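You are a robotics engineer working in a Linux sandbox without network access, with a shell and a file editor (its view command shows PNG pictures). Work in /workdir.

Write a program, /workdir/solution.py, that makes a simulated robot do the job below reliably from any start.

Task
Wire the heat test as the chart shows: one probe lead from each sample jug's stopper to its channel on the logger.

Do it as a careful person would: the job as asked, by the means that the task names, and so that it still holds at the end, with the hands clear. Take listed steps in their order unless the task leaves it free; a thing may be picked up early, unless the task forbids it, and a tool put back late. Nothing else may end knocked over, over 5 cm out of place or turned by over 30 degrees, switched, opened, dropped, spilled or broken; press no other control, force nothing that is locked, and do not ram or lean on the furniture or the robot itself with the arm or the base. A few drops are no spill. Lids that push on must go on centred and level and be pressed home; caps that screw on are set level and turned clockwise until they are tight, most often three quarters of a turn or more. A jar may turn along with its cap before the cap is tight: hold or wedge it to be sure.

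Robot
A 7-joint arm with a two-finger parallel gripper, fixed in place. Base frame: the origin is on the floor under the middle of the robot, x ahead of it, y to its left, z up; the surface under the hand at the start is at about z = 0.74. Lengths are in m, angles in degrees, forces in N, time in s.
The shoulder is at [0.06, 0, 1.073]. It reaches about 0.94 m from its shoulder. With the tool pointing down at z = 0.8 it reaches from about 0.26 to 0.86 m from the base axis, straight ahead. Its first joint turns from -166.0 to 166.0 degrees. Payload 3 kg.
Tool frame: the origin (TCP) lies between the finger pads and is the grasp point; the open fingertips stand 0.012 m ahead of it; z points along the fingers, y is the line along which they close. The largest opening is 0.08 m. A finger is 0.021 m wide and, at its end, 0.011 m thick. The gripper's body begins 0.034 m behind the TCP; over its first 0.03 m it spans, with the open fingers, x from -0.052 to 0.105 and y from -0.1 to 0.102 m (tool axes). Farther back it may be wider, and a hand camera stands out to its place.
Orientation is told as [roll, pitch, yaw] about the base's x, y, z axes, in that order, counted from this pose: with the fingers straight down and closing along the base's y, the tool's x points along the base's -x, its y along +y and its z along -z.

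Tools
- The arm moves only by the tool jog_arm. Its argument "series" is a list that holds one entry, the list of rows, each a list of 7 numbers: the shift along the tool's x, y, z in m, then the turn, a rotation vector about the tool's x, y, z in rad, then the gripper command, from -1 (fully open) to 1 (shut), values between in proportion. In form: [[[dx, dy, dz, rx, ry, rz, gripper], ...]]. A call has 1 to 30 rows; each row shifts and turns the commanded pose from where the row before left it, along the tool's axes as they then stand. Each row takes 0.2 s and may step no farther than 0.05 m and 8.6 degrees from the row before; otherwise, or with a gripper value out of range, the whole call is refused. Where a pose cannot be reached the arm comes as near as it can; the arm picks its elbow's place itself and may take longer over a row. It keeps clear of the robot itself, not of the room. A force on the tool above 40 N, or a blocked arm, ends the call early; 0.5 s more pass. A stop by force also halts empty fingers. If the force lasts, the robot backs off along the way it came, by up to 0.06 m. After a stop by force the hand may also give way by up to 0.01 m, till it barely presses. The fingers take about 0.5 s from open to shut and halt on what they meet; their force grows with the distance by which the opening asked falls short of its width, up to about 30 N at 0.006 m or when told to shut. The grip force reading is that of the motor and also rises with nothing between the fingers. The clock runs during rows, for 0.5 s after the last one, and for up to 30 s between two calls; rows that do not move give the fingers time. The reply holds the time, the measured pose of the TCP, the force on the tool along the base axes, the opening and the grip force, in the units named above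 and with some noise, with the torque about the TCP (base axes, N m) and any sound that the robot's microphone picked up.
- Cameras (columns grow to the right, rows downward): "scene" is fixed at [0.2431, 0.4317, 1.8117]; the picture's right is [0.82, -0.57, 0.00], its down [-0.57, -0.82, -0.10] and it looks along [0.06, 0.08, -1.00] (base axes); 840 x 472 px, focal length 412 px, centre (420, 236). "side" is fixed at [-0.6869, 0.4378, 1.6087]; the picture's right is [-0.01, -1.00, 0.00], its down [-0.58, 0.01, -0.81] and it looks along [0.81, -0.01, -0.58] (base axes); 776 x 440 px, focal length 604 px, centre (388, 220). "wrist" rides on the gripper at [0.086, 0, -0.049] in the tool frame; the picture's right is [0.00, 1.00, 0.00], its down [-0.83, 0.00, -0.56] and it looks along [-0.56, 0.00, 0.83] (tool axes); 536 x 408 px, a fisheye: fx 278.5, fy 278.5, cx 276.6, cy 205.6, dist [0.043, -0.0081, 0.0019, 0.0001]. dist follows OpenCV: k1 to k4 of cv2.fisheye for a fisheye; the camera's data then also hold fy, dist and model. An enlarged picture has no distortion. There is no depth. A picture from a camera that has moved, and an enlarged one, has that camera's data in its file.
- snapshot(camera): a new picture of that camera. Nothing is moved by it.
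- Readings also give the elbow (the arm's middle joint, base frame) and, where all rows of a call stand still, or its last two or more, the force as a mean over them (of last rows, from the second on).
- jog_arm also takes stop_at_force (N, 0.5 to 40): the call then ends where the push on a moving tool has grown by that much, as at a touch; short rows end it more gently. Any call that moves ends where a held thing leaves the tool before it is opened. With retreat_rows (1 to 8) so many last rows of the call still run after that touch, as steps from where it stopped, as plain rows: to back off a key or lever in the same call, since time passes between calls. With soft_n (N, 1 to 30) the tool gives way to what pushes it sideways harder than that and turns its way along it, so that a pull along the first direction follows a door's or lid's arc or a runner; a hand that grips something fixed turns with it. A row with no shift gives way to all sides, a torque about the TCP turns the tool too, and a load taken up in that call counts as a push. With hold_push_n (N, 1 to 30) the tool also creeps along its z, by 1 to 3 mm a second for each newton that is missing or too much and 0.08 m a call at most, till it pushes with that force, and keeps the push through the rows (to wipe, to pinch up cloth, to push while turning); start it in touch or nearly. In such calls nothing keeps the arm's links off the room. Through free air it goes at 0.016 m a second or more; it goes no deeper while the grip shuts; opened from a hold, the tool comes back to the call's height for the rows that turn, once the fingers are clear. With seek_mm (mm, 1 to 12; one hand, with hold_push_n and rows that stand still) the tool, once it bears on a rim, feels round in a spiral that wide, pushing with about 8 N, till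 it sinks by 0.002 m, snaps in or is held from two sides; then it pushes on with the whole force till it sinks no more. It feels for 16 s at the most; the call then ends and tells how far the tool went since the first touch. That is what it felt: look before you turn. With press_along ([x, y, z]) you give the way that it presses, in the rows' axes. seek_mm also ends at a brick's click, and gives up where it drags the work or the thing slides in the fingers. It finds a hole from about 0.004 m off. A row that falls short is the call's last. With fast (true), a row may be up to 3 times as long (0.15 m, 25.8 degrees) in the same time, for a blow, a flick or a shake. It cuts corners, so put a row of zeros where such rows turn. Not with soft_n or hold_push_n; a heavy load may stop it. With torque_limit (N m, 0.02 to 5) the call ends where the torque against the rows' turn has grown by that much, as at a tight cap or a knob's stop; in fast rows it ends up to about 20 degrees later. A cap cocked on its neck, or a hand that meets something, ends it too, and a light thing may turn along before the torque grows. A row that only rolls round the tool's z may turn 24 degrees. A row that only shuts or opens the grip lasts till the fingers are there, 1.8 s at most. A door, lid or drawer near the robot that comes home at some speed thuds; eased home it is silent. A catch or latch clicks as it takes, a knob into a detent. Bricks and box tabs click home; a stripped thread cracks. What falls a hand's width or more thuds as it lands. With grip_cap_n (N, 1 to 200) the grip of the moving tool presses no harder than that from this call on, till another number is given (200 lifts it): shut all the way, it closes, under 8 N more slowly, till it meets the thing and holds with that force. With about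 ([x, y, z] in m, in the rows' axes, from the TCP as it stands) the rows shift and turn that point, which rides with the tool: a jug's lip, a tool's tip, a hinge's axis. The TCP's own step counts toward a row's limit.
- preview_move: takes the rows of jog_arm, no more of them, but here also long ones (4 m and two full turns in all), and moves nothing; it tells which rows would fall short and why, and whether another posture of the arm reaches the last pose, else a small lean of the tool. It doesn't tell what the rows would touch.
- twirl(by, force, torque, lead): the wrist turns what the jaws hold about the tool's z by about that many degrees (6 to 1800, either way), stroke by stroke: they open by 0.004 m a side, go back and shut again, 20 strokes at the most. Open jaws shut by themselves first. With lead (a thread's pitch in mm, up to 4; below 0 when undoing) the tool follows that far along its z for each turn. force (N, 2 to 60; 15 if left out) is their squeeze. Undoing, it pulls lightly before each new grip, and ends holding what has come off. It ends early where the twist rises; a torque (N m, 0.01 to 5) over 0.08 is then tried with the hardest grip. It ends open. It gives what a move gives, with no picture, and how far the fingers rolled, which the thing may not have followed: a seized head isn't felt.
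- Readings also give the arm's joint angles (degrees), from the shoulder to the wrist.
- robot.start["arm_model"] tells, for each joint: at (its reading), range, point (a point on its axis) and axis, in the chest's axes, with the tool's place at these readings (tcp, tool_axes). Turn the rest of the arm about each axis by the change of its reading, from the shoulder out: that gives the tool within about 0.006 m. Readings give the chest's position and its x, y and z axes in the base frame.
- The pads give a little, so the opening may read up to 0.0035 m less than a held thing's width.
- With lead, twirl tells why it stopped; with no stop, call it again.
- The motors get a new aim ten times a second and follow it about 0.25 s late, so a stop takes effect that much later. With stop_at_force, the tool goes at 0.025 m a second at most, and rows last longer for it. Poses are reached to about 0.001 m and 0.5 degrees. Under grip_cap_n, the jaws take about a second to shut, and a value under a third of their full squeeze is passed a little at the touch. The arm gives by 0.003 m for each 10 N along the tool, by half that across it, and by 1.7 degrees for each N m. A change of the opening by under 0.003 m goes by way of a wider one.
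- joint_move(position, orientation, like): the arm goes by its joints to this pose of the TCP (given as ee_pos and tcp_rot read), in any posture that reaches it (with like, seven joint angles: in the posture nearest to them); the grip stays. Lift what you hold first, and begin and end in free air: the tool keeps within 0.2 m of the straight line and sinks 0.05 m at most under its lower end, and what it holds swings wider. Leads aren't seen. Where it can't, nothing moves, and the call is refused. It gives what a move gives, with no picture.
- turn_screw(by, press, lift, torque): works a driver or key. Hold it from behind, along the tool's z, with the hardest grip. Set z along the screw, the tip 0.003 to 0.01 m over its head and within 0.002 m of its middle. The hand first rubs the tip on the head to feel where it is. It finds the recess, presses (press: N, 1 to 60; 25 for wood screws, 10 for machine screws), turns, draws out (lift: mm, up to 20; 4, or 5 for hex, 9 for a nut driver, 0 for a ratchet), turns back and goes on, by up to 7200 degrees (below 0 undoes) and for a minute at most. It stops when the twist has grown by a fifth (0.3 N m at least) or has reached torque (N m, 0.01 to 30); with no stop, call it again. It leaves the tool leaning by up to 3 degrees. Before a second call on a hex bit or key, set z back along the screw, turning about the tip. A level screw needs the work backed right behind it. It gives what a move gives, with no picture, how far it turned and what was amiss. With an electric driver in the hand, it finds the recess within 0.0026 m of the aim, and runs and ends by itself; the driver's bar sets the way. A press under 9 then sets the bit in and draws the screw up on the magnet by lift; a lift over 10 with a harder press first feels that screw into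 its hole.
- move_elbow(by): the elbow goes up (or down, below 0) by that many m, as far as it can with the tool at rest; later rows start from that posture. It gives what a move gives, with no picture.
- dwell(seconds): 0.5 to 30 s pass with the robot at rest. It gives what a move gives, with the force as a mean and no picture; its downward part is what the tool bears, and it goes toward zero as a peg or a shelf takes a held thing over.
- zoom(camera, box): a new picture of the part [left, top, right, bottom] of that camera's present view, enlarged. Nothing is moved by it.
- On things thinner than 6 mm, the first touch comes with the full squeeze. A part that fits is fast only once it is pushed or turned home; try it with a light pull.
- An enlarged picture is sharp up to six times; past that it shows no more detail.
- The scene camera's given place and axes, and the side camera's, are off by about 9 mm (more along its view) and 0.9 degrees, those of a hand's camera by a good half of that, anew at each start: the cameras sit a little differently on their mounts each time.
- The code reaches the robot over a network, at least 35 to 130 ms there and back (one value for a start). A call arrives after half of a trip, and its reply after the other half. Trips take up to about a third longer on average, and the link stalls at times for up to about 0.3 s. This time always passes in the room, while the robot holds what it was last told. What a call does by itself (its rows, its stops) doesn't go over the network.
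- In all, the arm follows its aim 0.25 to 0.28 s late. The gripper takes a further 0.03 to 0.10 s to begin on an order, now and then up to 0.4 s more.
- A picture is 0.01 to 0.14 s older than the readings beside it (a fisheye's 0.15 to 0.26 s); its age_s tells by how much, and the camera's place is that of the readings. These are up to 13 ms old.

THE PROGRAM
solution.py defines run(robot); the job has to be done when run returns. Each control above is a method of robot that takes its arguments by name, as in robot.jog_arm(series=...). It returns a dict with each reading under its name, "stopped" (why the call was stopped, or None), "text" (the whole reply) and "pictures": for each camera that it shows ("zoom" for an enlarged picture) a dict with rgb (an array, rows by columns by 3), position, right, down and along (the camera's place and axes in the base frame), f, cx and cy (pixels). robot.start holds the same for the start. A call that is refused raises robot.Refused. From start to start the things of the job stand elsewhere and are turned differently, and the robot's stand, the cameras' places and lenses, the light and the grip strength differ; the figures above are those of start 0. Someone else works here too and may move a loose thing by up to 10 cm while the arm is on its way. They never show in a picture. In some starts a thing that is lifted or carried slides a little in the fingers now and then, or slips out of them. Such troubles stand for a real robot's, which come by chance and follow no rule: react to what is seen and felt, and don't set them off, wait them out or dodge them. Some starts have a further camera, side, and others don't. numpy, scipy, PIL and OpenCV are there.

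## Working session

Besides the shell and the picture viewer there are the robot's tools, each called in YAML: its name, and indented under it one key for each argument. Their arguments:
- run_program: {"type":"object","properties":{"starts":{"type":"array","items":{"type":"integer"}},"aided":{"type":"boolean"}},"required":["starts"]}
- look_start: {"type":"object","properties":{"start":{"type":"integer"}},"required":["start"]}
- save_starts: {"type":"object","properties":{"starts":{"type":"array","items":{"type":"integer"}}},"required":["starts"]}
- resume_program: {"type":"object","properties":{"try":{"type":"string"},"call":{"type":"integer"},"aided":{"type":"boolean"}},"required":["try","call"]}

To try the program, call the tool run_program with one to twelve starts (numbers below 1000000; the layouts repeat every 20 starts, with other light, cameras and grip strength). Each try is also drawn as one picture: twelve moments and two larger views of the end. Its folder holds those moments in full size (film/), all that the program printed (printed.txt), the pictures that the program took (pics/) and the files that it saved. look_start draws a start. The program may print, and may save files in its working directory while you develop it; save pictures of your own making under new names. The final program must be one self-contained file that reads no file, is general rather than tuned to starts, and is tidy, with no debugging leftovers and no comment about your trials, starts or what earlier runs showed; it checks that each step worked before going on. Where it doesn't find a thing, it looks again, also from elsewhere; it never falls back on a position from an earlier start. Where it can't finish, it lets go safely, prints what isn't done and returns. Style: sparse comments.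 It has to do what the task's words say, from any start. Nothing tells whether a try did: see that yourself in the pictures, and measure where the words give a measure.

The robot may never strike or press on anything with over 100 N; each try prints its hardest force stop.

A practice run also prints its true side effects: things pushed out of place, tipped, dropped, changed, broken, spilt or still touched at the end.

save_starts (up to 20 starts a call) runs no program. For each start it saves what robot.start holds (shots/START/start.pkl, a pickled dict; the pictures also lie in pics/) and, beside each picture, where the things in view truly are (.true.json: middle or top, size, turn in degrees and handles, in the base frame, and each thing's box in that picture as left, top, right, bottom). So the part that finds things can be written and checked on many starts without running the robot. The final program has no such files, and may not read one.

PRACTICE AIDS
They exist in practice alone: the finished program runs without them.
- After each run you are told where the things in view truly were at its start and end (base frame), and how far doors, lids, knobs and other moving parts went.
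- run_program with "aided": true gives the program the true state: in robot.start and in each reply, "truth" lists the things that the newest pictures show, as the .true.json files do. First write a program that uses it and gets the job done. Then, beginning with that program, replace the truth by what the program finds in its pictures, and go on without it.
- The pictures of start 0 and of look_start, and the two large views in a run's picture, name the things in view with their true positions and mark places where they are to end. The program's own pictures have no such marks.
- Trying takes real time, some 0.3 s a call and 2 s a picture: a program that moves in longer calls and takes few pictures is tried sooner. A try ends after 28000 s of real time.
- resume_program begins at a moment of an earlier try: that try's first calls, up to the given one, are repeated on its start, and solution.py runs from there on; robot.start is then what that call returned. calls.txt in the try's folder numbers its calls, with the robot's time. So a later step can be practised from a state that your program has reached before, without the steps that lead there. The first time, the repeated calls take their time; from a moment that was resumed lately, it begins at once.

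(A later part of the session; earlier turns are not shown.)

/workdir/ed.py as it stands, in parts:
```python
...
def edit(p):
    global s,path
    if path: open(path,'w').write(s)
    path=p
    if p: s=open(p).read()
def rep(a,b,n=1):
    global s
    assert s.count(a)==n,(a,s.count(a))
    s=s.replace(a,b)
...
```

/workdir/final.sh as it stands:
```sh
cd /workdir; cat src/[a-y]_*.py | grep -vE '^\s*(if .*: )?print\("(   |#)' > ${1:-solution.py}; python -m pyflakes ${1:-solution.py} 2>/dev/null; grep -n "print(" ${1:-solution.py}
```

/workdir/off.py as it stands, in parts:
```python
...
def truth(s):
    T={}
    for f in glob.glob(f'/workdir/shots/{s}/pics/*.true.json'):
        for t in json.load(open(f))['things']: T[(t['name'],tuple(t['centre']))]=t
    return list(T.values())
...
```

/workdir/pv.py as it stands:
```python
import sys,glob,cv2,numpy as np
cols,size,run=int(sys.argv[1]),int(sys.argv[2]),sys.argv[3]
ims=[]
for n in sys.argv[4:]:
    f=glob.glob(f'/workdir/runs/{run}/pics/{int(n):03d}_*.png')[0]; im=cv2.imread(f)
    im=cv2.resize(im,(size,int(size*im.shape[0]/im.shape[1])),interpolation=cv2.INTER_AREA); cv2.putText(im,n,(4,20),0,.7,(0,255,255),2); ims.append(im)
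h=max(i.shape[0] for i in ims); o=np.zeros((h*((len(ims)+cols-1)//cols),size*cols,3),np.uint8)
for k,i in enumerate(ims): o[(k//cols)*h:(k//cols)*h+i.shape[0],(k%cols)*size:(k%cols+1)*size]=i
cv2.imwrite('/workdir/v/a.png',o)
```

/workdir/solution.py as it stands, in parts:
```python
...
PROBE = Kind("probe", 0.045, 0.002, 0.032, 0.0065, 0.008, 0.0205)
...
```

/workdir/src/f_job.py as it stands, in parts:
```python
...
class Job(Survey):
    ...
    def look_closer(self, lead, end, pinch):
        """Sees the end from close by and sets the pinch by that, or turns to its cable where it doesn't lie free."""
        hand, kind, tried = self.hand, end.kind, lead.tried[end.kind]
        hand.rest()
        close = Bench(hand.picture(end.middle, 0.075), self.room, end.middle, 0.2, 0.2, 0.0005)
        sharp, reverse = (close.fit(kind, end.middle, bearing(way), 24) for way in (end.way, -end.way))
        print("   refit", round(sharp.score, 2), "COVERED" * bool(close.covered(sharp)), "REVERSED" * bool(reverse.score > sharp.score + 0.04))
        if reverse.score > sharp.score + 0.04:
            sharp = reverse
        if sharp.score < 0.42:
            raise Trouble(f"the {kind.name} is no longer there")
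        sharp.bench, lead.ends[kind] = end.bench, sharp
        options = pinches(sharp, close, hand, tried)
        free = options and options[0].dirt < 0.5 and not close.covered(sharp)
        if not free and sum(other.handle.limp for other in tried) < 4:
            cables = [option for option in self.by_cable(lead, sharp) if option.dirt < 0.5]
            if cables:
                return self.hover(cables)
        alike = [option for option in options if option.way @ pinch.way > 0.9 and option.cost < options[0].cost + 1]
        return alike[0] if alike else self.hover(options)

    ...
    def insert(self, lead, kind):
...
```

```bash
cd /workdir && cp -r src src_025 && python - <<'E'
from ed import *
edit('src/f_job.py')
rep('if sharp.score < 0.42:','if sharp.score < (0.3 if kind is PROBE else 0.42):')
edit(None)
E
sh final.sh >/dev/null && python -c "import solution" && diff solution.py final_025.py; cp solution.py final_026.py
```

```text
1508c1508
<         if sharp.score < (0.3 if kind is PROBE else 0.42):
---
>         if sharp.score < 0.42:
```

run_program:
  starts: [72,73,74,75,76,77,78,79,80,83,88,90]

```text
start 72: the program ran to its end; ended at 1226 s after 775 calls; force stops 0; side effects: none; picture: runs/026_start72/film.png
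truly, at the start (base frame, m): probe lead middle [0.012, 0.547, 0.742]; temperature probe middle [0.176, 0.425, 0.746], turned -121.0 degrees; jack plug middle [0.186, 0.479, 0.746], turned 93.0 degrees; probe lead middle [0.164, 0.602, 0.742]; temperature probe middle [0.281, 0.457, 0.746], turned -160.0 degrees; jack plug middle [0.321, 0.494, 0.746], turned 128.0 degrees; probe lead middle [0.374, 0.109, 0.715]; temperature probe middle [0.271, 0.279, 0.746], turned 20.0 degrees; jack plug middle [0.327, 0.278, 0.746], turned 19.0 degrees; probe lead middle [0.555, 0.211, 0.742]; temperature probe middle [0.405, 0.32, 0.746], turned -117.0 degrees; jack plug middle [0.439, 0.363, 0.746], turned -132.0 degrees; sample jug middle [0.342, 0.639, 0.862], turned -135.0 degrees; sample jug middle [0.223, 0.741, 0.862], turned -133.0 degrees; sample jug middle [0.597, 0.385, 0.862], turned -135.0 degrees
truly, at the end (base frame, m): probe lead middle [0.27, 0.616, 0.839]; temperature probe middle [0.21, 0.727, 0.982], turned -144.0 degrees; jack plug middle [0.402, 0.473, 0.776], turned 137.0 degrees; probe lead middle [0.477, 0.367, 0.839]; temperature probe middle [0.583, 0.371, 0.982], turned -126.0 degrees; jack plug middle [0.374, 0.501, 0.776], turned 137.0 degrees; probe lead middle [0.558, 0.297, 0.841]; temperature probe middle [0.699, 0.26, 0.982], turned 46.0 degrees; jack plug middle [0.43, 0.445, 0.776], turned -45.0 degrees; probe lead middle [0.376, 0.477, 0.842]; temperature probe middle [0.329, 0.626, 0.982], turned 36.0 degrees; jack plug middle [0.459, 0.416, 0.776], turned -44.0 degrees; sample jug middle [0.597, 0.385, 0.862], turned -135.0 degrees; sample jug middle [0.342, 0.639, 0.862], turned -135.0 degrees
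Not yet: the fingers missed the lead.
Not yet: the fingers missed the lead.
All leads are wired as the chart shows.

start 73: the program ran to its end; ended at 885 s after 580 calls; force stops 0; side effects: none; picture: runs/026_start73/film.png
truly, at the start (base frame, m): probe lead middle [-0.06, 0.64, 0.735]; temperature probe middle [0.114, 0.532, 0.746], turned -112.0 degrees; jack plug middle [0.115, 0.583, 0.746], turned -118.0 degrees; probe lead middle [0.11, 0.648, 0.742]; temperature probe middle [0.25, 0.499, 0.746], turned -133.0 degrees; jack plug middle [0.27, 0.551, 0.746], turned 95.0 degrees; probe lead middle [0.337, 0.214, 0.711]; temperature probe middle [0.255, 0.392, 0.746], turned 12.0 degrees; jack plug middle [0.313, 0.385, 0.746], turned 12.0 degrees; probe lead middle [0.498, 0.204, 0.742]; temperature probe middle [0.407, 0.386, 0.746], turned -163.0 degrees; jack plug middle [0.461, 0.387, 0.746], turned -168.0 degrees; sample jug middle [0.307, 0.745, 0.862], turned -135.0 degrees; sample jug middle [0.201, 0.851, 0.862], turned -135.0 degrees
truly, at the end (base frame, m): probe lead middle [0.196, 0.712, 0.844]; temperature probe middle [0.187, 0.838, 0.982], turned 48.0 degrees; jack plug middle [0.367, 0.579, 0.776], turned -45.0 degrees; probe lead middle [0.438, 0.474, 0.844]; temperature probe middle [0.548, 0.477, 0.982], turned -136.0 degrees; jack plug middle [0.339, 0.607, 0.776], turned 137.0 degrees; probe lead middle [0.523, 0.4, 0.844]; temperature probe middle [0.638, 0.342, 0.982], turned 55.0 degrees; jack plug middle [0.395, 0.551, 0.776], turned -45.0 degrees; probe lead middle [0.265, 0.644, 0.836]; temperature probe middle [0.293, 0.732, 0.982], turned 53.0 degrees; jack plug middle [0.423, 0.523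, 0.776], turned 133.0 degrees; sample jug middle [0.307, 0.745, 0.862], turned -135.0 degrees; sample jug middle [0.561, 0.491, 0.862], turned -135.0 degrees
All leads are wired as the chart shows.

start 74: the program ran to its end; ended at 1557 s after 1061 calls; force stops 0; side effects: none; picture: runs/026_start74/film.png
truly, at the start (base frame, m): probe lead middle [0.065, 0.631, 0.742]; temperature probe middle [0.16, 0.45, 0.746], turned -146.0 degrees; jack plug middle [0.193, 0.495, 0.746], turned 66.0 degrees; probe lead middle [0.153, 0.665, 0.742]; temperature probe middle [0.259, 0.499, 0.746], turned -155.0 degrees; jack plug middle [0.297, 0.539, 0.746], turned 155.0 degrees; probe lead middle [0.561, 0.229, 0.742]; temperature probe middle [0.366, 0.291, 0.746], turned -117.0 degrees; jack plug middle [0.404, 0.331, 0.746], turned 162.0 degrees; probe lead middle [0.538, 0.316, 0.743]; temperature probe middle [0.384, 0.43, 0.746], turned -126.0 degrees; jack plug middle [0.426, 0.465, 0.746], turned -140.0 degrees
truly, at the end (base frame, m): probe lead middle [0.237, 0.729, 0.842]; temperature probe middle [0.189, 0.848, 0.982], turned -144.0 degrees; jack plug middle [0.367, 0.579, 0.776], turned 167.0 degrees; probe lead middle [0.449, 0.482, 0.848]; temperature probe middle [0.548, 0.477, 0.982], turned -137.0 degrees; jack plug middle [0.339, 0.607, 0.776], turned 143.0 degrees; probe lead middle [0.488, 0.442, 0.834]; temperature probe middle [0.65, 0.35, 0.982], turned -125.0 degrees; jack plug middle [0.393, 0.549, 0.776], turned 133.0 degrees; probe lead middle [0.356, 0.561, 0.846]; temperature probe middle [0.291, 0.73, 0.982], turned 34.0 degrees; jack plug middle [0.423, 0.522, 0.776], turned -42.0 degrees; sample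 jug middle [0.304, 0.743, 0.862], turned -135.0 degrees; sample jug middle [0.561, 0.491, 0.862], turned -135.0 degrees
Not yet: the lead is caught.
Not yet: the lead is caught.
Not yet: the plug doesn't snap home.
Not yet: the plug doesn't snap home.
Not yet: the plug doesn't snap home.
Not yet: the plug doesn't snap home.
Not yet: the plug doesn't snap home.
Not yet: the plug doesn't snap home.
The probe for channel 1 was put in, but not seen seated at the end.
The probe for channel 2 was put in, but not seen seated at the end.
The plug for channel 3 was put in, but not seen seated at the end.
The probe for channel 3 was put in, but not seen seated at the end.
The probe for channel 4 was put in, but not seen seated at the end.

start 75: the program ran to its end; ended at 1493 s after 953 calls; force stops 0; side effects: none; picture: runs/026_start75/film.png
truly, at the start (base frame, m): probe lead middle [0.04, 0.469, 0.739]; temperature probe middle [0.2, 0.342, 0.746], turned -120.0 degrees; jack plug middle [0.211, 0.396, 0.746], turned -120.0 degrees; probe lead middle [0.097, 0.703, 0.742]; temperature probe middle [0.241, 0.557, 0.746], turned -130.0 degrees; jack plug middle [0.259, 0.609, 0.746], turned 83.0 degrees; probe lead middle [0.406, 0.26, 0.742]; temperature probe middle [0.303, 0.42, 0.746], turned -144.0 degrees; jack plug middle [0.354, 0.441, 0.746], turned 156.0 degrees; probe lead middle [0.524, 0.25, 0.742]; temperature probe middle [0.375, 0.344, 0.746], turned -103.0 degrees; jack plug middle [0.4, 0.393, 0.746], turned -126.0 degrees; sample jug middle [0.597, 0.385, 0.862], turned -135.0 degrees; sample jug middle [0.712, 0.273, 0.862], turned -133.0 degrees
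truly, at the end (base frame, m): probe lead middle [0.279, 0.632, 0.856]; temperature probe middle [0.237, 0.756, 0.982], turned -127.0 degrees; jack plug middle [0.402, 0.473, 0.776], turned -46.0 degrees; probe lead middle [0.494, 0.439, 0.922]; temperature probe middle [0.583, 0.371, 0.982], turned -123.0 degrees; jack plug middle [0.374, 0.501, 0.776], turned 135.0 degrees; probe lead middle [0.593, 0.318, 0.859]; temperature probe middle [0.699, 0.26, 0.982], turned -145.0 degrees; jack plug middle [0.431, 0.445, 0.776], turned -45.0 degrees; probe lead middle [0.362, 0.54, 0.852]; temperature probe middle [0.382, 0.659, 0.982], turned 40.0 degrees; jack plug middle [0.459, 0.416, 0.776], turned 134.0 degrees; sample jug middle [0.597, 0.385, 0.862], turned -135.0 degrees
Not yet: the fingers missed the lead.
Not yet: the fingers missed the lead.
Not yet: the fingers missed the lead.
All leads are wired as the chart shows.

start 76: the program ran to its end; ended at 1324 s after 885 calls; force stops 0; side effects: none; picture: runs/026_start76/film.png
truly, at the start (base frame, m): probe lead middle [0.062, 0.588, 0.742]; temperature probe middle [0.182, 0.423, 0.746], turned -122.0 degrees; jack plug middle [0.209, 0.472, 0.746], turned 60.0 degrees; probe lead middle [0.122, 0.453, 0.742]; temperature probe middle [0.296, 0.345, 0.746], turned -121.0 degrees; jack plug middle [0.302, 0.399, 0.746], turned -160.0 degrees; probe lead middle [0.613, 0.132, 0.742]; temperature probe middle [0.413, 0.174, 0.746], turned -112.0 degrees; jack plug middle [0.447, 0.218, 0.746], turned -112.0 degrees; probe lead middle [0.567, 0.22, 0.743]; temperature probe middle [0.409, 0.334, 0.746], turned -129.0 degrees; jack plug middle [0.453, 0.367, 0.746], turned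 -140.0 degrees; sample jug middle [0.597, 0.385, 0.862], turned -135.0 degrees; sample jug middle [0.712, 0.276, 0.862], turned -137.0 degrees
truly, at the end (base frame, m): probe lead middle [0.434, 0.474, 0.884]; temperature probe middle [0.583, 0.371, 0.982], turned 0.0 degrees; jack plug middle [0.374, 0.501, 0.776], turned 139.0 degrees; probe lead middle [0.232, 0.614, 0.844]; temperature probe middle [0.223, 0.736, 0.982], turned -78.0 degrees; jack plug middle [0.402, 0.473, 0.776], turned 138.0 degrees; probe lead middle [0.57, 0.302, 0.836]; temperature probe middle [0.698, 0.263, 0.982], turned 35.0 degrees; jack plug middle [0.431, 0.445, 0.776], turned -43.0 degrees; probe lead middle [0.33, 0.506, 0.838]; temperature probe middle [0.34, 0.626, 0.982], turned 53.0 degrees; jack plug middle [0.459, 0.417, 0.776], turned 134.0 degrees; sample jug middle [0.354, 0.639, 0.862], turned -137.0 degrees; sample jug middle [0.597, 0.385, 0.862], turned -135.0 degrees
Not yet: the probe doesn't go in.
Not yet: the lead has slipped out of the fingers.
Not yet: the fingers missed the lead.
All leads are wired as the chart shows.

start 77: the program ran to its end; ended at 1038 s after 685 calls; force stops 0; side effects: none; picture: runs/026_start77/film.png
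truly, at the start (base frame, m): probe lead middle [0.151, 0.515, 0.741]; temperature probe middle [0.314, 0.392, 0.746], turned -120.0 degrees; jack plug middle [0.324, 0.446, 0.746], turned -120.0 degrees; probe lead middle [0.203, 0.672, 0.742]; temperature probe middle [0.356, 0.536, 0.746], turned -126.0 degrees; jack plug middle [0.371, 0.589, 0.746], turned 86.0 degrees; probe lead middle [0.601, 0.144, 0.743]; temperature probe middle [0.435, 0.268, 0.747], turned 49.0 degrees; jack plug middle [0.488, 0.284, 0.746], turned 32.0 degrees; probe lead middle [0.614, 0.17, 0.743]; temperature probe middle [0.522, 0.351, 0.746], turned 21.0 degrees; jack plug middle [0.576, 0.353, 0.746], turned 20.0 degrees; sample jug middle [0.317, 0.765, 0.862], turned -135.0 degrees
truly, at the end (base frame, m): probe lead middle [0.366, 0.638, 0.847]; temperature probe middle [0.304, 0.752, 0.982], turned -128.0 degrees; jack plug middle [0.508, 0.508, 0.776], turned -47.0 degrees; probe lead middle [0.535, 0.503, 0.878]; temperature probe middle [0.689, 0.407, 0.982], turned -140.0 degrees; jack plug middle [0.479, 0.536, 0.776], turned -47.0 degrees; probe lead middle [0.678, 0.337, 0.847]; temperature probe middle [0.795, 0.301, 0.982], turned 42.0 degrees; jack plug middle [0.537, 0.48, 0.776], turned -44.0 degrees; probe lead middle [0.423, 0.542, 0.851]; temperature probe middle [0.444, 0.675, 0.982], turned 56.0 degrees; jack plug middle [0.565, 0.452, 0.776], turned 133.0 degrees; sample jug middle [0.703, 0.42, 0.862], turned -135.0 degrees
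Not yet: the fingers missed the lead.
Not yet: the lead is caught.
All leads are wired as the chart shows.

start 78: the program ran to its end; ended at 1011 s after 641 calls; force stops 0; side effects: none; picture: runs/026_start78/film.png
truly, at the start (base frame, m): probe lead middle [0.19, 0.606, 0.743]; temperature probe middle [0.236, 0.408, 0.746], turned 20.0 degrees; jack plug middle [0.28, 0.441, 0.746], turned 21.0 degrees; probe lead middle [0.181, 0.681, 0.743]; temperature probe middle [0.282, 0.503, 0.746], turned 30.0 degrees; jack plug middle [0.312, 0.548, 0.746], turned -144.0 degrees; probe lead middle [0.527, 0.189, 0.743]; temperature probe middle [0.351, 0.302, 0.746], turned 53.0 degrees; jack plug middle [0.406, 0.319, 0.746], turned 36.0 degrees; probe lead middle [0.507, 0.241, 0.743]; temperature probe middle [0.405, 0.415, 0.746], turned 31.0 degrees; jack plug middle [0.459, 0.423, 0.746], turned 23.0 degrees; sample jug middle [0.597, 0.455, 0.862], turned -135.0 degrees; sample jug middle [0.727, 0.366, 0.862], turned -132.0 degrees; sample jug middle [0.342, 0.71, 0.862], turned -135.0 degrees
truly, at the end (base frame, m): probe lead middle [0.264, 0.687, 0.835]; temperature probe middle [0.216, 0.808, 0.982], turned -126.0 degrees; jack plug middle [0.402, 0.544, 0.776], turned -46.0 degrees; probe lead middle [0.47, 0.439, 0.838]; temperature probe middle [0.583, 0.442, 0.982], turned -143.0 degrees; jack plug middle [0.374, 0.572, 0.776], turned -47.0 degrees; probe lead middle [0.588, 0.393, 0.839]; temperature probe middle [0.715, 0.352, 0.982], turned 55.0 degrees; jack plug middle [0.431, 0.515, 0.776], turned 134.0 degrees; probe lead middle [0.33, 0.581, 0.838]; temperature probe middle [0.329, 0.696, 0.982],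 turned 47.0 degrees; jack plug middle [0.459, 0.487, 0.776], turned -43.0 degrees; sample jug middle [0.597, 0.455, 0.862], turned -135.0 degrees; sample jug middle [0.342, 0.71, 0.862], turned -135.0 degrees
All leads are wired as the chart shows.

start 79: the program ran to its end; ended at 1071 s after 653 calls; force stops 0; side effects: none; picture: runs/026_start79/film.png
truly, at the start (base frame, m): probe lead middle [0.139, 0.697, 0.742]; temperature probe middle [0.204, 0.503, 0.746], turned -156.0 degrees; jack plug middle [0.243, 0.542, 0.746], turned 56.0 degrees; probe lead middle [0.253, 0.69, 0.742]; temperature probe middle [0.329, 0.5, 0.746], turned -153.0 degrees; jack plug middle [0.366, 0.541, 0.746], turned 60.0 degrees; probe lead middle [0.578, 0.219, 0.742]; temperature probe middle [0.405, 0.328, 0.746], turned -131.0 degrees; jack plug middle [0.451, 0.357, 0.746], turned -137.0 degrees; probe lead middle [0.615, 0.379, 0.788]; temperature probe middle [0.476, 0.428, 0.746], turned -113.0 degrees; jack plug middle [0.511, 0.469, 0.746], turned -113.0 degrees; sample jug middle [0.667, 0.455, 0.862], turned -135.0 degrees; sample jug middle [0.779, 0.342, 0.862], turned -130.0 degrees; sample jug middle [0.422, 0.71, 0.862], turned -141.0 degrees
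truly, at the end (base frame, m): probe lead middle [0.35, 0.697, 0.841]; temperature probe middle [0.3, 0.818, 0.982], turned -142.0 degrees; jack plug middle [0.473, 0.544, 0.776], turned -47.0 degrees; probe lead middle [0.536, 0.441, 0.841]; temperature probe middle [0.654, 0.442, 0.982], turned -139.0 degrees; jack plug middle [0.445, 0.572, 0.776], turned -47.0 degrees; probe lead middle [0.65, 0.382, 0.846]; temperature probe middle [0.767, 0.327, 0.982], turned 49.0 degrees; jack plug middle [0.501, 0.515, 0.776], turned -41.0 degrees; probe lead middle [0.49, 0.517, 0.888]; temperature probe middle [0.408, 0.698, 0.982], turned 11.0 degrees; jack plug middle [0.53, 0.487, 0.776], turned 135.0 degrees; sample jug middle [0.667, 0.455, 0.862], turned -135.0 degrees; sample jug middle [0.422, 0.71, 0.862], turned -141.0 degrees
Not yet: the fingers missed the lead.
All leads are wired as the chart shows.

start 80: the program ran to its end; ended at 963 s after 638 calls; force stops 0; side effects: none; picture: runs/026_start80/film.png
truly, at the start (base frame, m): probe lead middle [0.082, 0.586, 0.743]; temperature probe middle [0.221, 0.435, 0.746], turned 49.0 degrees; jack plug middle [0.239, 0.487, 0.746], turned 49.0 degrees; probe lead middle [0.07, 0.678, 0.743]; temperature probe middle [0.236, 0.57, 0.746], turned 51.0 degrees; jack plug middle [0.251, 0.622, 0.746], turned 76.0 degrees; probe lead middle [0.432, 0.225, 0.743]; temperature probe middle [0.255, 0.34, 0.746], turned 52.0 degrees; jack plug middle [0.313, 0.36, 0.746], turned 44.0 degrees; probe lead middle [0.481, 0.247, 0.743]; temperature probe middle [0.378, 0.426, 0.746], turned -157.0 degrees; jack plug middle [0.433, 0.424, 0.746], turned -157.0 degrees; sample jug middle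 [0.594, 0.459, 0.862], turned -135.0 degrees; sample jug middle [0.711, 0.349, 0.862], turned -129.0 degrees; sample jug middle [0.342, 0.71, 0.862], turned -135.0 degrees
truly, at the end (base frame, m): probe lead middle [0.273, 0.629, 0.856]; temperature probe middle [0.192, 0.792, 0.982], turned -125.0 degrees; jack plug middle [0.402, 0.544, 0.776], turned 144.0 degrees; probe lead middle [0.407, 0.476, 0.856]; temperature probe middle [0.58, 0.446, 0.982], turned -142.0 degrees; jack plug middle [0.374, 0.572, 0.776], turned 137.0 degrees; probe lead middle [0.575, 0.353, 0.865]; temperature probe middle [0.699, 0.334, 0.983], turned 52.0 degrees; jack plug middle [0.43, 0.515, 0.776], turned -42.0 degrees; probe lead middle [0.328, 0.583, 0.857]; temperature probe middle [0.329, 0.697, 0.982], turned 47.0 degrees; jack plug middle [0.459, 0.487, 0.776], turned 133.0 degrees; sample jug middle [0.594, 0.459, 0.862], turned -135.0 degrees; sample jug middle [0.342, 0.71, 0.862], turned -135.0 degrees
Not yet: a probe had to be pressed home again.
All leads are wired as the chart shows.

start 83: the program ran to its end; ended at 1095 s after 742 calls; force stops 0; side effects: none; picture: runs/026_start83/film.png
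truly, at the start (base frame, m): probe lead middle [0.022, 0.595, 0.742]; temperature probe middle [0.125, 0.419, 0.746], turned -144.0 degrees; jack plug middle [0.156, 0.464, 0.746], turned 68.0 degrees; probe lead middle [0.137, 0.665, 0.742]; temperature probe middle [0.263, 0.504, 0.746], turned -136.0 degrees; jack plug middle [0.287, 0.553, 0.746], turned 76.0 degrees; probe lead middle [0.521, 0.17, 0.742]; temperature probe middle [0.34, 0.266, 0.746], turned -127.0 degrees; jack plug middle [0.384, 0.298, 0.746], turned -133.0 degrees; probe lead middle [0.458, 0.289, 0.742]; temperature probe middle [0.275, 0.381, 0.746], turned -126.0 degrees; jack plug middle [0.318, 0.414, 0.746], turned -131.0 degrees; sample jug middle [0.271, 0.71, 0.862], turned -135.0 degrees; sample jug middle [0.165, 0.816, 0.862], turned -135.0 degrees
truly, at the end (base frame, m): probe lead middle [0.202, 0.68, 0.857]; temperature probe middle [0.152, 0.803, 0.982], turned -145.0 degrees; jack plug middle [0.332, 0.544, 0.776], turned -41.0 degrees; probe lead middle [0.355, 0.482, 0.87]; temperature probe middle [0.513, 0.442, 0.982], turned -125.0 degrees; jack plug middle [0.303, 0.572, 0.776], turned 135.0 degrees; probe lead middle [0.248, 0.569, 0.841]; temperature probe middle [0.258, 0.697, 0.982], turned 46.0 degrees; jack plug middle [0.388, 0.487, 0.776], turned -40.0 degrees; probe lead middle [0.508, 0.383, 0.834]; temperature probe middle [0.619, 0.321, 0.982], turned 40.0 degrees; jack plug middle [0.36, 0.515, 0.776], turned 133.0 degrees; sample jug middle [0.526, 0.455, 0.862], turned -135.0 degrees; sample jug middle [0.271, 0.71, 0.862], turned -135.0 degrees
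Not yet: the lead is caught.
Not yet: the fingers missed the lead.
All leads are wired as the chart shows.

start 88: the program ran to its end; ended at 1072 s after 686 calls; force stops 0; side effects: none; picture: runs/026_start88/film.png
truly, at the start (base frame, m): probe lead middle [0.03, 0.613, 0.742]; temperature probe middle [0.176, 0.471, 0.746], turned -128.0 degrees; jack plug middle [0.194, 0.523, 0.746], turned 84.0 degrees; probe lead middle [0.167, 0.611, 0.742]; temperature probe middle [0.28, 0.441, 0.746], turned -141.0 degrees; jack plug middle [0.308, 0.488, 0.746], turned 72.0 degrees; probe lead middle [0.509, 0.238, 0.743]; temperature probe middle [0.322, 0.323, 0.746], turned 60.0 degrees; jack plug middle [0.366, 0.358, 0.746], turned 60.0 degrees; probe lead middle [0.549, 0.318, 0.743]; temperature probe middle [0.399, 0.456, 0.746], turned 38.0 degrees; jack plug middle [0.449, 0.478, 0.746], turned -142.0 degrees
truly, at the end (base frame, m): probe lead middle [0.274, 0.694, 0.842]; temperature probe middle [0.223, 0.813, 0.982], turned -143.0 degrees; jack plug middle [0.402, 0.544, 0.776], turned 137.0 degrees; probe lead middle [0.48, 0.425, 0.835]; temperature probe middle [0.583, 0.442, 0.982], turned -142.0 degrees; jack plug middle [0.374, 0.572, 0.776], turned -46.0 degrees; probe lead middle [0.549, 0.372, 0.841]; temperature probe middle [0.689, 0.336, 0.982], turned 44.0 degrees; jack plug middle [0.43, 0.515, 0.776], turned -44.0 degrees; probe lead middle [0.328, 0.583, 0.837]; temperature probe middle [0.329, 0.697, 0.982], turned 55.0 degrees; jack plug middle [0.459, 0.487, 0.776], turned -44.0 degrees; sample jug middle [0.342, 0.71, 0.862], turned -135.0 degrees; sample jug middle [0.597, 0.455, 0.862],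 turned -135.0 degrees
Not yet: the hand can't get down to the bench.
Not yet: the hand met something on its way down.
Not yet: the hand met something on its way down.
All leads are wired as the chart shows.

start 90: the program ran to its end; ended at 1082 s after 705 calls; force stops 0; side effects: none; picture: runs/026_start90/film.png
truly, at the start (base frame, m): probe lead middle [0.109, 0.596, 0.743]; temperature probe middle [0.23, 0.436, 0.746], turned 45.0 degrees; jack plug middle [0.26, 0.48, 0.746], turned 45.0 degrees; probe lead middle [0.117, 0.643, 0.743]; temperature probe middle [0.281, 0.522, 0.746], turned 57.0 degrees; jack plug middle [0.292, 0.574, 0.746], turned 88.0 degrees; probe lead middle [0.527, 0.137, 0.742]; temperature probe middle [0.367, 0.264, 0.746], turned -138.0 degrees; jack plug middle [0.416, 0.288, 0.746], turned -143.0 degrees; probe lead middle [0.525, 0.339, 0.742]; temperature probe middle [0.346, 0.437, 0.746], turned -128.0 degrees; jack plug middle [0.391, 0.469, 0.746], turned -133.0 degrees; sample jug middle [0.597, 0.455, 0.862], turned -135.0 degrees; sample jug middle [0.703, 0.349, 0.862], turned -135.0 degrees
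truly, at the end (base frame, m): probe lead middle [0.244, 0.672, 0.841]; temperature probe middle [0.214, 0.811, 0.982], turned -127.0 degrees; jack plug middle [0.402, 0.544, 0.776], turned -47.0 degrees; probe lead middle [0.47, 0.441, 0.837]; temperature probe middle [0.584, 0.442, 0.982], turned -127.0 degrees; jack plug middle [0.374, 0.572, 0.776], turned -60.0 degrees; probe lead middle [0.562, 0.377, 0.837]; temperature probe middle [0.689, 0.336, 0.982], turned 57.0 degrees; jack plug middle [0.43, 0.515, 0.776], turned -43.0 degrees; probe lead middle [0.439, 0.595, 0.878]; temperature probe middle [0.329, 0.696, 0.982], turned 88.0 degrees; jack plug middle [0.459, 0.487, 0.776], turned -44.0 degrees; sample jug middle [0.342, 0.71, 0.862], turned -135.0 degrees; sample jug middle [0.597, 0.455, 0.862], turned -135.0 degrees
Not yet: the hand met something on its way down.
Not yet: the hand met something on its way down.
All leads are wired as the chart shows.
```

```bash
cd /workdir && cat > pm.py <<'E'
import sys,os
run=sys.argv[1]; d=f'/workdir/runs/{run}'
calls=[l.split() for l in open(d+'/calls.txt')]
pc=[c for c in calls if c[3] in('zoom','snapshot')]
fs=sorted((f for f in os.listdir(d+'/pics') if f.endswith('png') and not f.startswith('000')),key=lambda f:int(f.split('_')[0]))
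m={c[0]:f for c,f in zip(pc,fs)}
if len(sys.argv)==2: print(' '.join(f"{c[0]}:{m[c[0]].split('_')[0]}{m[c[0]].split('_')[1][0]}" for c in pc))
else: print(' '.join(f"{c[0]}:{c[1]}:{m.get(c[0],c[3][:3])}" for c in calls[int(sys.argv[2])-1:int(sys.argv[3])]))
E
python pm.py 026_start74; python - <<'E'
import sys; sys.path.insert(0,'/workdir')
from off import *
print([(t['name'],t['centre']) for t in truth(15) if 'jug' in t['name']])
E
```

```text
5:006z 8:009w 12:014z 16:019z 20:024z 23:027z 26:031z 30:036z 34:041z 38:046w 41:049z 44:053w 47:057w 50:060w 54:065z 70:084z 78:094z 98:118w 101:122w 107:129z 134:160w 137:164w 141:168z 153:182z 172:203z 192:225w 195:229w 198:232z 210:245z 222:258z 240:278w 243:281w 247:285z 263:302z 282:323z 318:362w 321:365w 324:368z 342:387z 352:398z 355:401z 371:418w 374:421w 377:424z 395:443z 415:464w 418:467w 422:471z 440:490z 463:514w 466:517w 469:520z 487:539z 497:550z 500:553z 520:574w 523:577w 527:581z 545:599z 564:619z 567:622z 584:640w 587:643w 592:648z 604:660z 616:673z 619:676z 652:710z 655:713z 658:716z 661:719z 664:722z 668:726z 718:778z 721:781z 724:784z 727:787z 730:790z 734:794z 792:853z 795:856z 798:859z 801:862z 804:865z 808:869z 854:916z 857:919z 860:922z 863:925z 866:929z 870:933z 920:984z 923:987z 926:990z 929:993z 932:996z 936:1000z 994:1059z 997:1062z 1000:1065z 1003:1068z 1006:1071z 1010:1075z
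[('sample jug', [0.597, 0.385, 0.862]), ('sample jug', [0.399, 0.666, 0.862]), ('sample jug', [0.251, 0.769, 0.862])]
```

```bash
cd /workdir && python pv.py 4 440 026_start74 84 94 182 203 245 258 302 323 716 726 794 1075 && python pm.py 026_start74 668 720
```

```text
668:1038.2:726_zoom.png 669:1039.4:jog 670:1041.8:joi 671:1043.7:joi 672:1045.6:joi 673:1047.5:joi 674:1048.5:joi 675:1052.1:jog 676:1052.9:jog 677:1053.9:dwe 678:1054.7:jog 679:1055.8:dwe 680:1056.5:jog 681:1057.6:dwe 682:1059.4:jog 683:1060.3:jog 684:1061.7:dwe 685:1063.9:jog 686:1065.3:dwe 687:1068.0:jog 688:1069.6:jog 689:1070.5:jog 690:1071.2:jog 691:1072.3:dwe 692:1074.1:jog 693:1075.0:jog 694:1076.4:dwe 695:1079.4:jog 696:1080.6:jog 697:1081.4:jog 698:1082.2:jog 699:1083.2:dwe 700:1084.0:jog 701:1085.0:dwe 702:1085.8:jog 703:1086.9:dwe 704:1087.7:jog 705:1088.7:dwe 706:1090.5:jog 707:1091.5:jog 708:1092.8:dwe 709:1095.7:jog 710:1097.3:jog 711:1099.9:jog 712:1101.5:jog 713:1103.8:joi 714:1105.7:joi 715:1107.5:joi 716:1109.3:joi 717:1110.4:dwe 718:1110.4:778_zoom.png 719:1111.7:joi 720:1112.7:dwe
```

View /workdir/v/a.png

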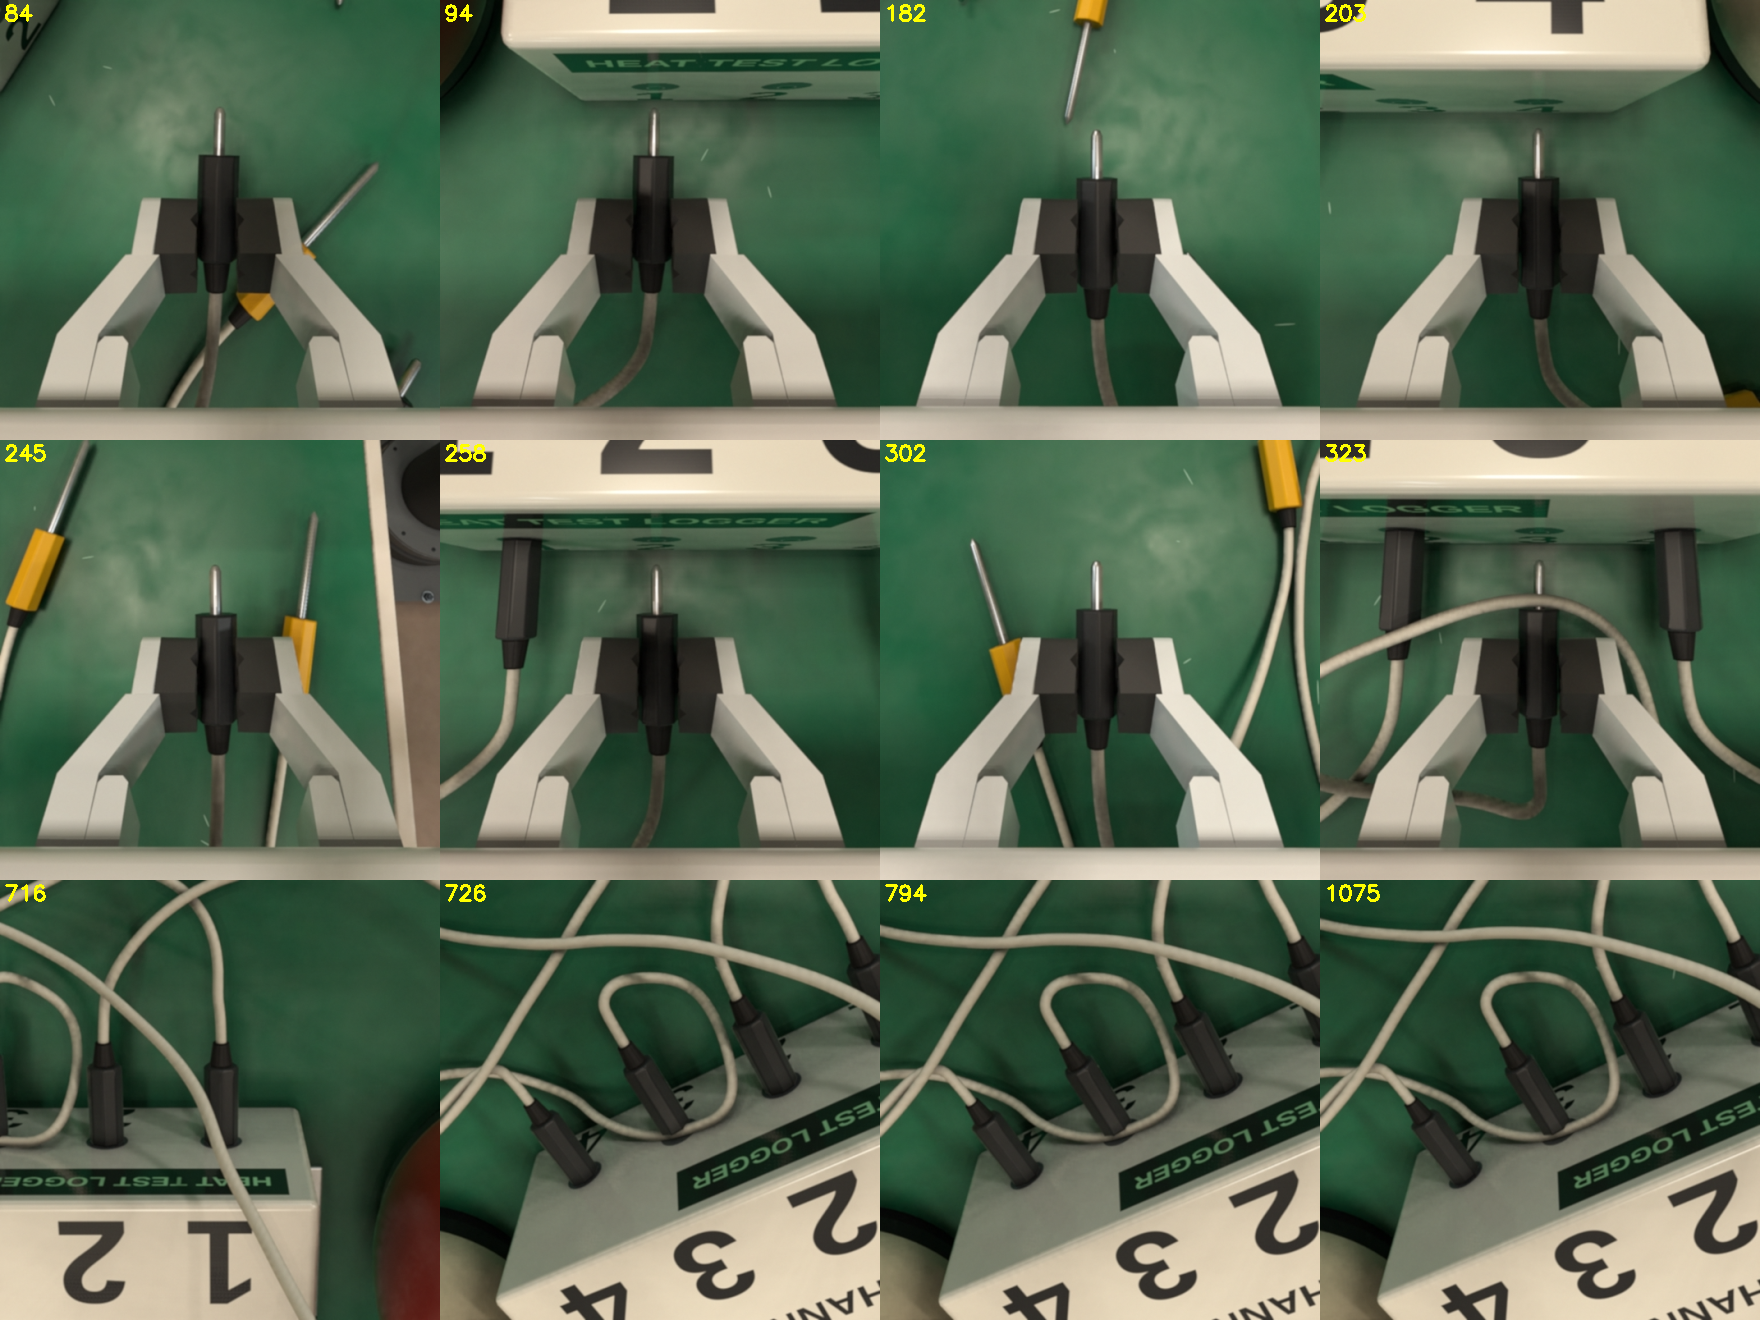

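```bash
cd /workdir && python - <<'E'
import glob,re,numpy as np,collections
g={'plug':[], 'probe':[]}; c=collections.Counter()
for f in sorted(glob.glob('runs/02[0-4]_*/log.txt')):
    L=open(f).read().splitlines(); kind=None; seq=[]
    for l in L+['# 0 end']:
        p=l.split()
        if l.startswith('   seat'): 
            if float(p[3])>0.25 and float(p[4])>0.7: g[p[1]].append(float(p[2]))
        if l.startswith('#'):
            if seq:
                c[(kind,tuple(s[0] for s in seq))]+=1
                if seq[-1][0]==0: print(f,kind,seq)
            kind=p[2]; seq=[]
        if l.startswith('   push'): seq.append((int(p[1]),float(p[2])))
for k,v in g.items(): print(k,len(v),np.percentile(v,[0,1,5,50,95,99,100]))
print(c)
E
python pm.py 026_start80 | tr ' ' '\n' | tail -22 | tr '\n' ' '; echo; python pm.py 026_start76 | tr ' ' '\n' | tail -75 | tr '\n' ' '
```

```text
runs/022_start40/log.txt probe [(1, 44.1), (0, 42.0), (0, 42.6), (0, 43.3), (0, 41.7), (0, 42.6), (0, 44.9)]
plug 141 [-4.   -2.44  0.    0.2   0.8   1.    1.4 ]
probe 142 [0.    0.2   0.2   0.6   1.    3.718 3.8  ]
Counter({('probe', (1,)): 139, ('plug', (1,)): 135, ('plug', (0, 1)): 7, ('plug', (0, 0, 1)): 3, ('probe', (1, 0, 0, 0, 0, 0, 0)): 1})
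512:565w 516:569z 530:583z 540:594z 543:597z 564:619z 567:622z 570:625z 573:628z 577:632z 580:635z 584:639z 587:642z 591:646z 612:668z 615:671z 618:674z 621:677z 625:681z 628:684z 632:689z 635:692z 
67:081z 81:098z 97:118w 100:121w 106:128z 137:164w 140:167w 143:171z 170:201w 173:204w 177:208z 195:228z 207:241z 227:263w 230:266w 233:269z 245:282z 264:303z 285:325w 288:329w 292:333z 310:352z 327:370z 347:391w 350:394w 354:399z 372:417z 381:427z 384:431z 387:434z 440:489z 443:492z 446:495z 528:580w 531:583w 534:586z 551:603z 559:612z 562:615z 582:636w 585:639w 589:643z 607:662z 616:671z 619:674z 639:695w 642:698w 645:701z 655:711z 662:719z 665:722z 668:725z 689:747w 692:750w 697:755z 721:780w 724:783w 730:789z 754:813w 757:816w 762:822z 796:856w 799:860w 803:864z 822:883z 835:896z 838:900z 859:921z 862:924z 865:927z 868:930z 872:934z 875:937z 879:941z 882:944z 
```

```bash
cd /workdir && grep -n "seat pl" runs/02[0-4]_*/log.txt | awk '$4<-1 || $4>1.2' ; grep -n "seat pr" runs/02[0-4]_*/log.txt | awk '$4>1.2'; grep -n "push" runs/022_start40/log.txt | tail -14; python pv.py 4 330 026_start80 594 597 639 642 646 681 && cp v/a.png v/b.png && python pv.py 4 330 026_start76 417 427 431 434 489 492 495 580 583 && python -c "
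import cv2,numpy as np
cv2.imwrite('/workdir/v/a.png',np.vstack([cv2.imread('/workdir/v/b.png'),cv2.imread('/workdir/v/a.png')]))" && echo ok
```

```text
runs/020_start30/log.txt:231:   seat plug 1.4 0.97 1.0
runs/020_start31/log.txt:227:   seat plug -4.0 0.02 0.22
runs/020_start31/log.txt:229:   seat plug -4.0 0.02 0.28
runs/020_start31/log.txt:231:   seat plug -4.0 -0.01 0.44
runs/020_start31/log.txt:262:   seat plug -3.8 0.3 1.0
runs/022_start40/log.txt:261:   seat plug -4.0 0.13 1.0
runs/022_start40/log.txt:321:   seat plug -4.0 0.14 1.0
runs/022_start47/log.txt:272:   seat plug -1.8 -0.09 0.69
runs/024_start10/log.txt:359:   seat plug -4.0 0.29 1.0
runs/022_start40/log.txt:271:   seat probe 3.8 1.0 1.0
runs/022_start40/log.txt:273:   seat probe 3.8 1.0 1.0
runs/022_start40/log.txt:301:   seat probe 3.6 0.99 1.0
runs/022_start40/log.txt:303:   seat probe 3.4 0.93 1.0
35:   push 1 13.6 [-0.9, -0.3, -0.3]
58:   push 1 14.2 [-0.6, -1.4, -3.6]
83:   push 1 13.4 [-0.3, -1.3, -0.8]
110:   push 1 13.7 [0.2, -0.4, 0.0]
136:   push 1 44.0 [0.2, -6.8, 19.7]
165:   push 1 45.0 [-0.2, -0.7, 19.6]
212:   push 1 45.4 [0.6, -1.5, 19.0]
253:   push 1 44.1 [-1.7, -4.0, 19.2]
277:   push 0 42.0 [1.0, 0.4, 2.5]
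279:   push 0 42.6 [-0.6, 0.6, 19.1]
281:   push 0 43.3 [-0.1, 0.0, 17.2]
306:   push 0 41.7 [-0.2, 0.7, 0.5]
308:   push 0 42.6 [2.2, 1.0, 20.7]
311:   push 0 44.9 [-1.2, 0.2, 13.6]
ok
```

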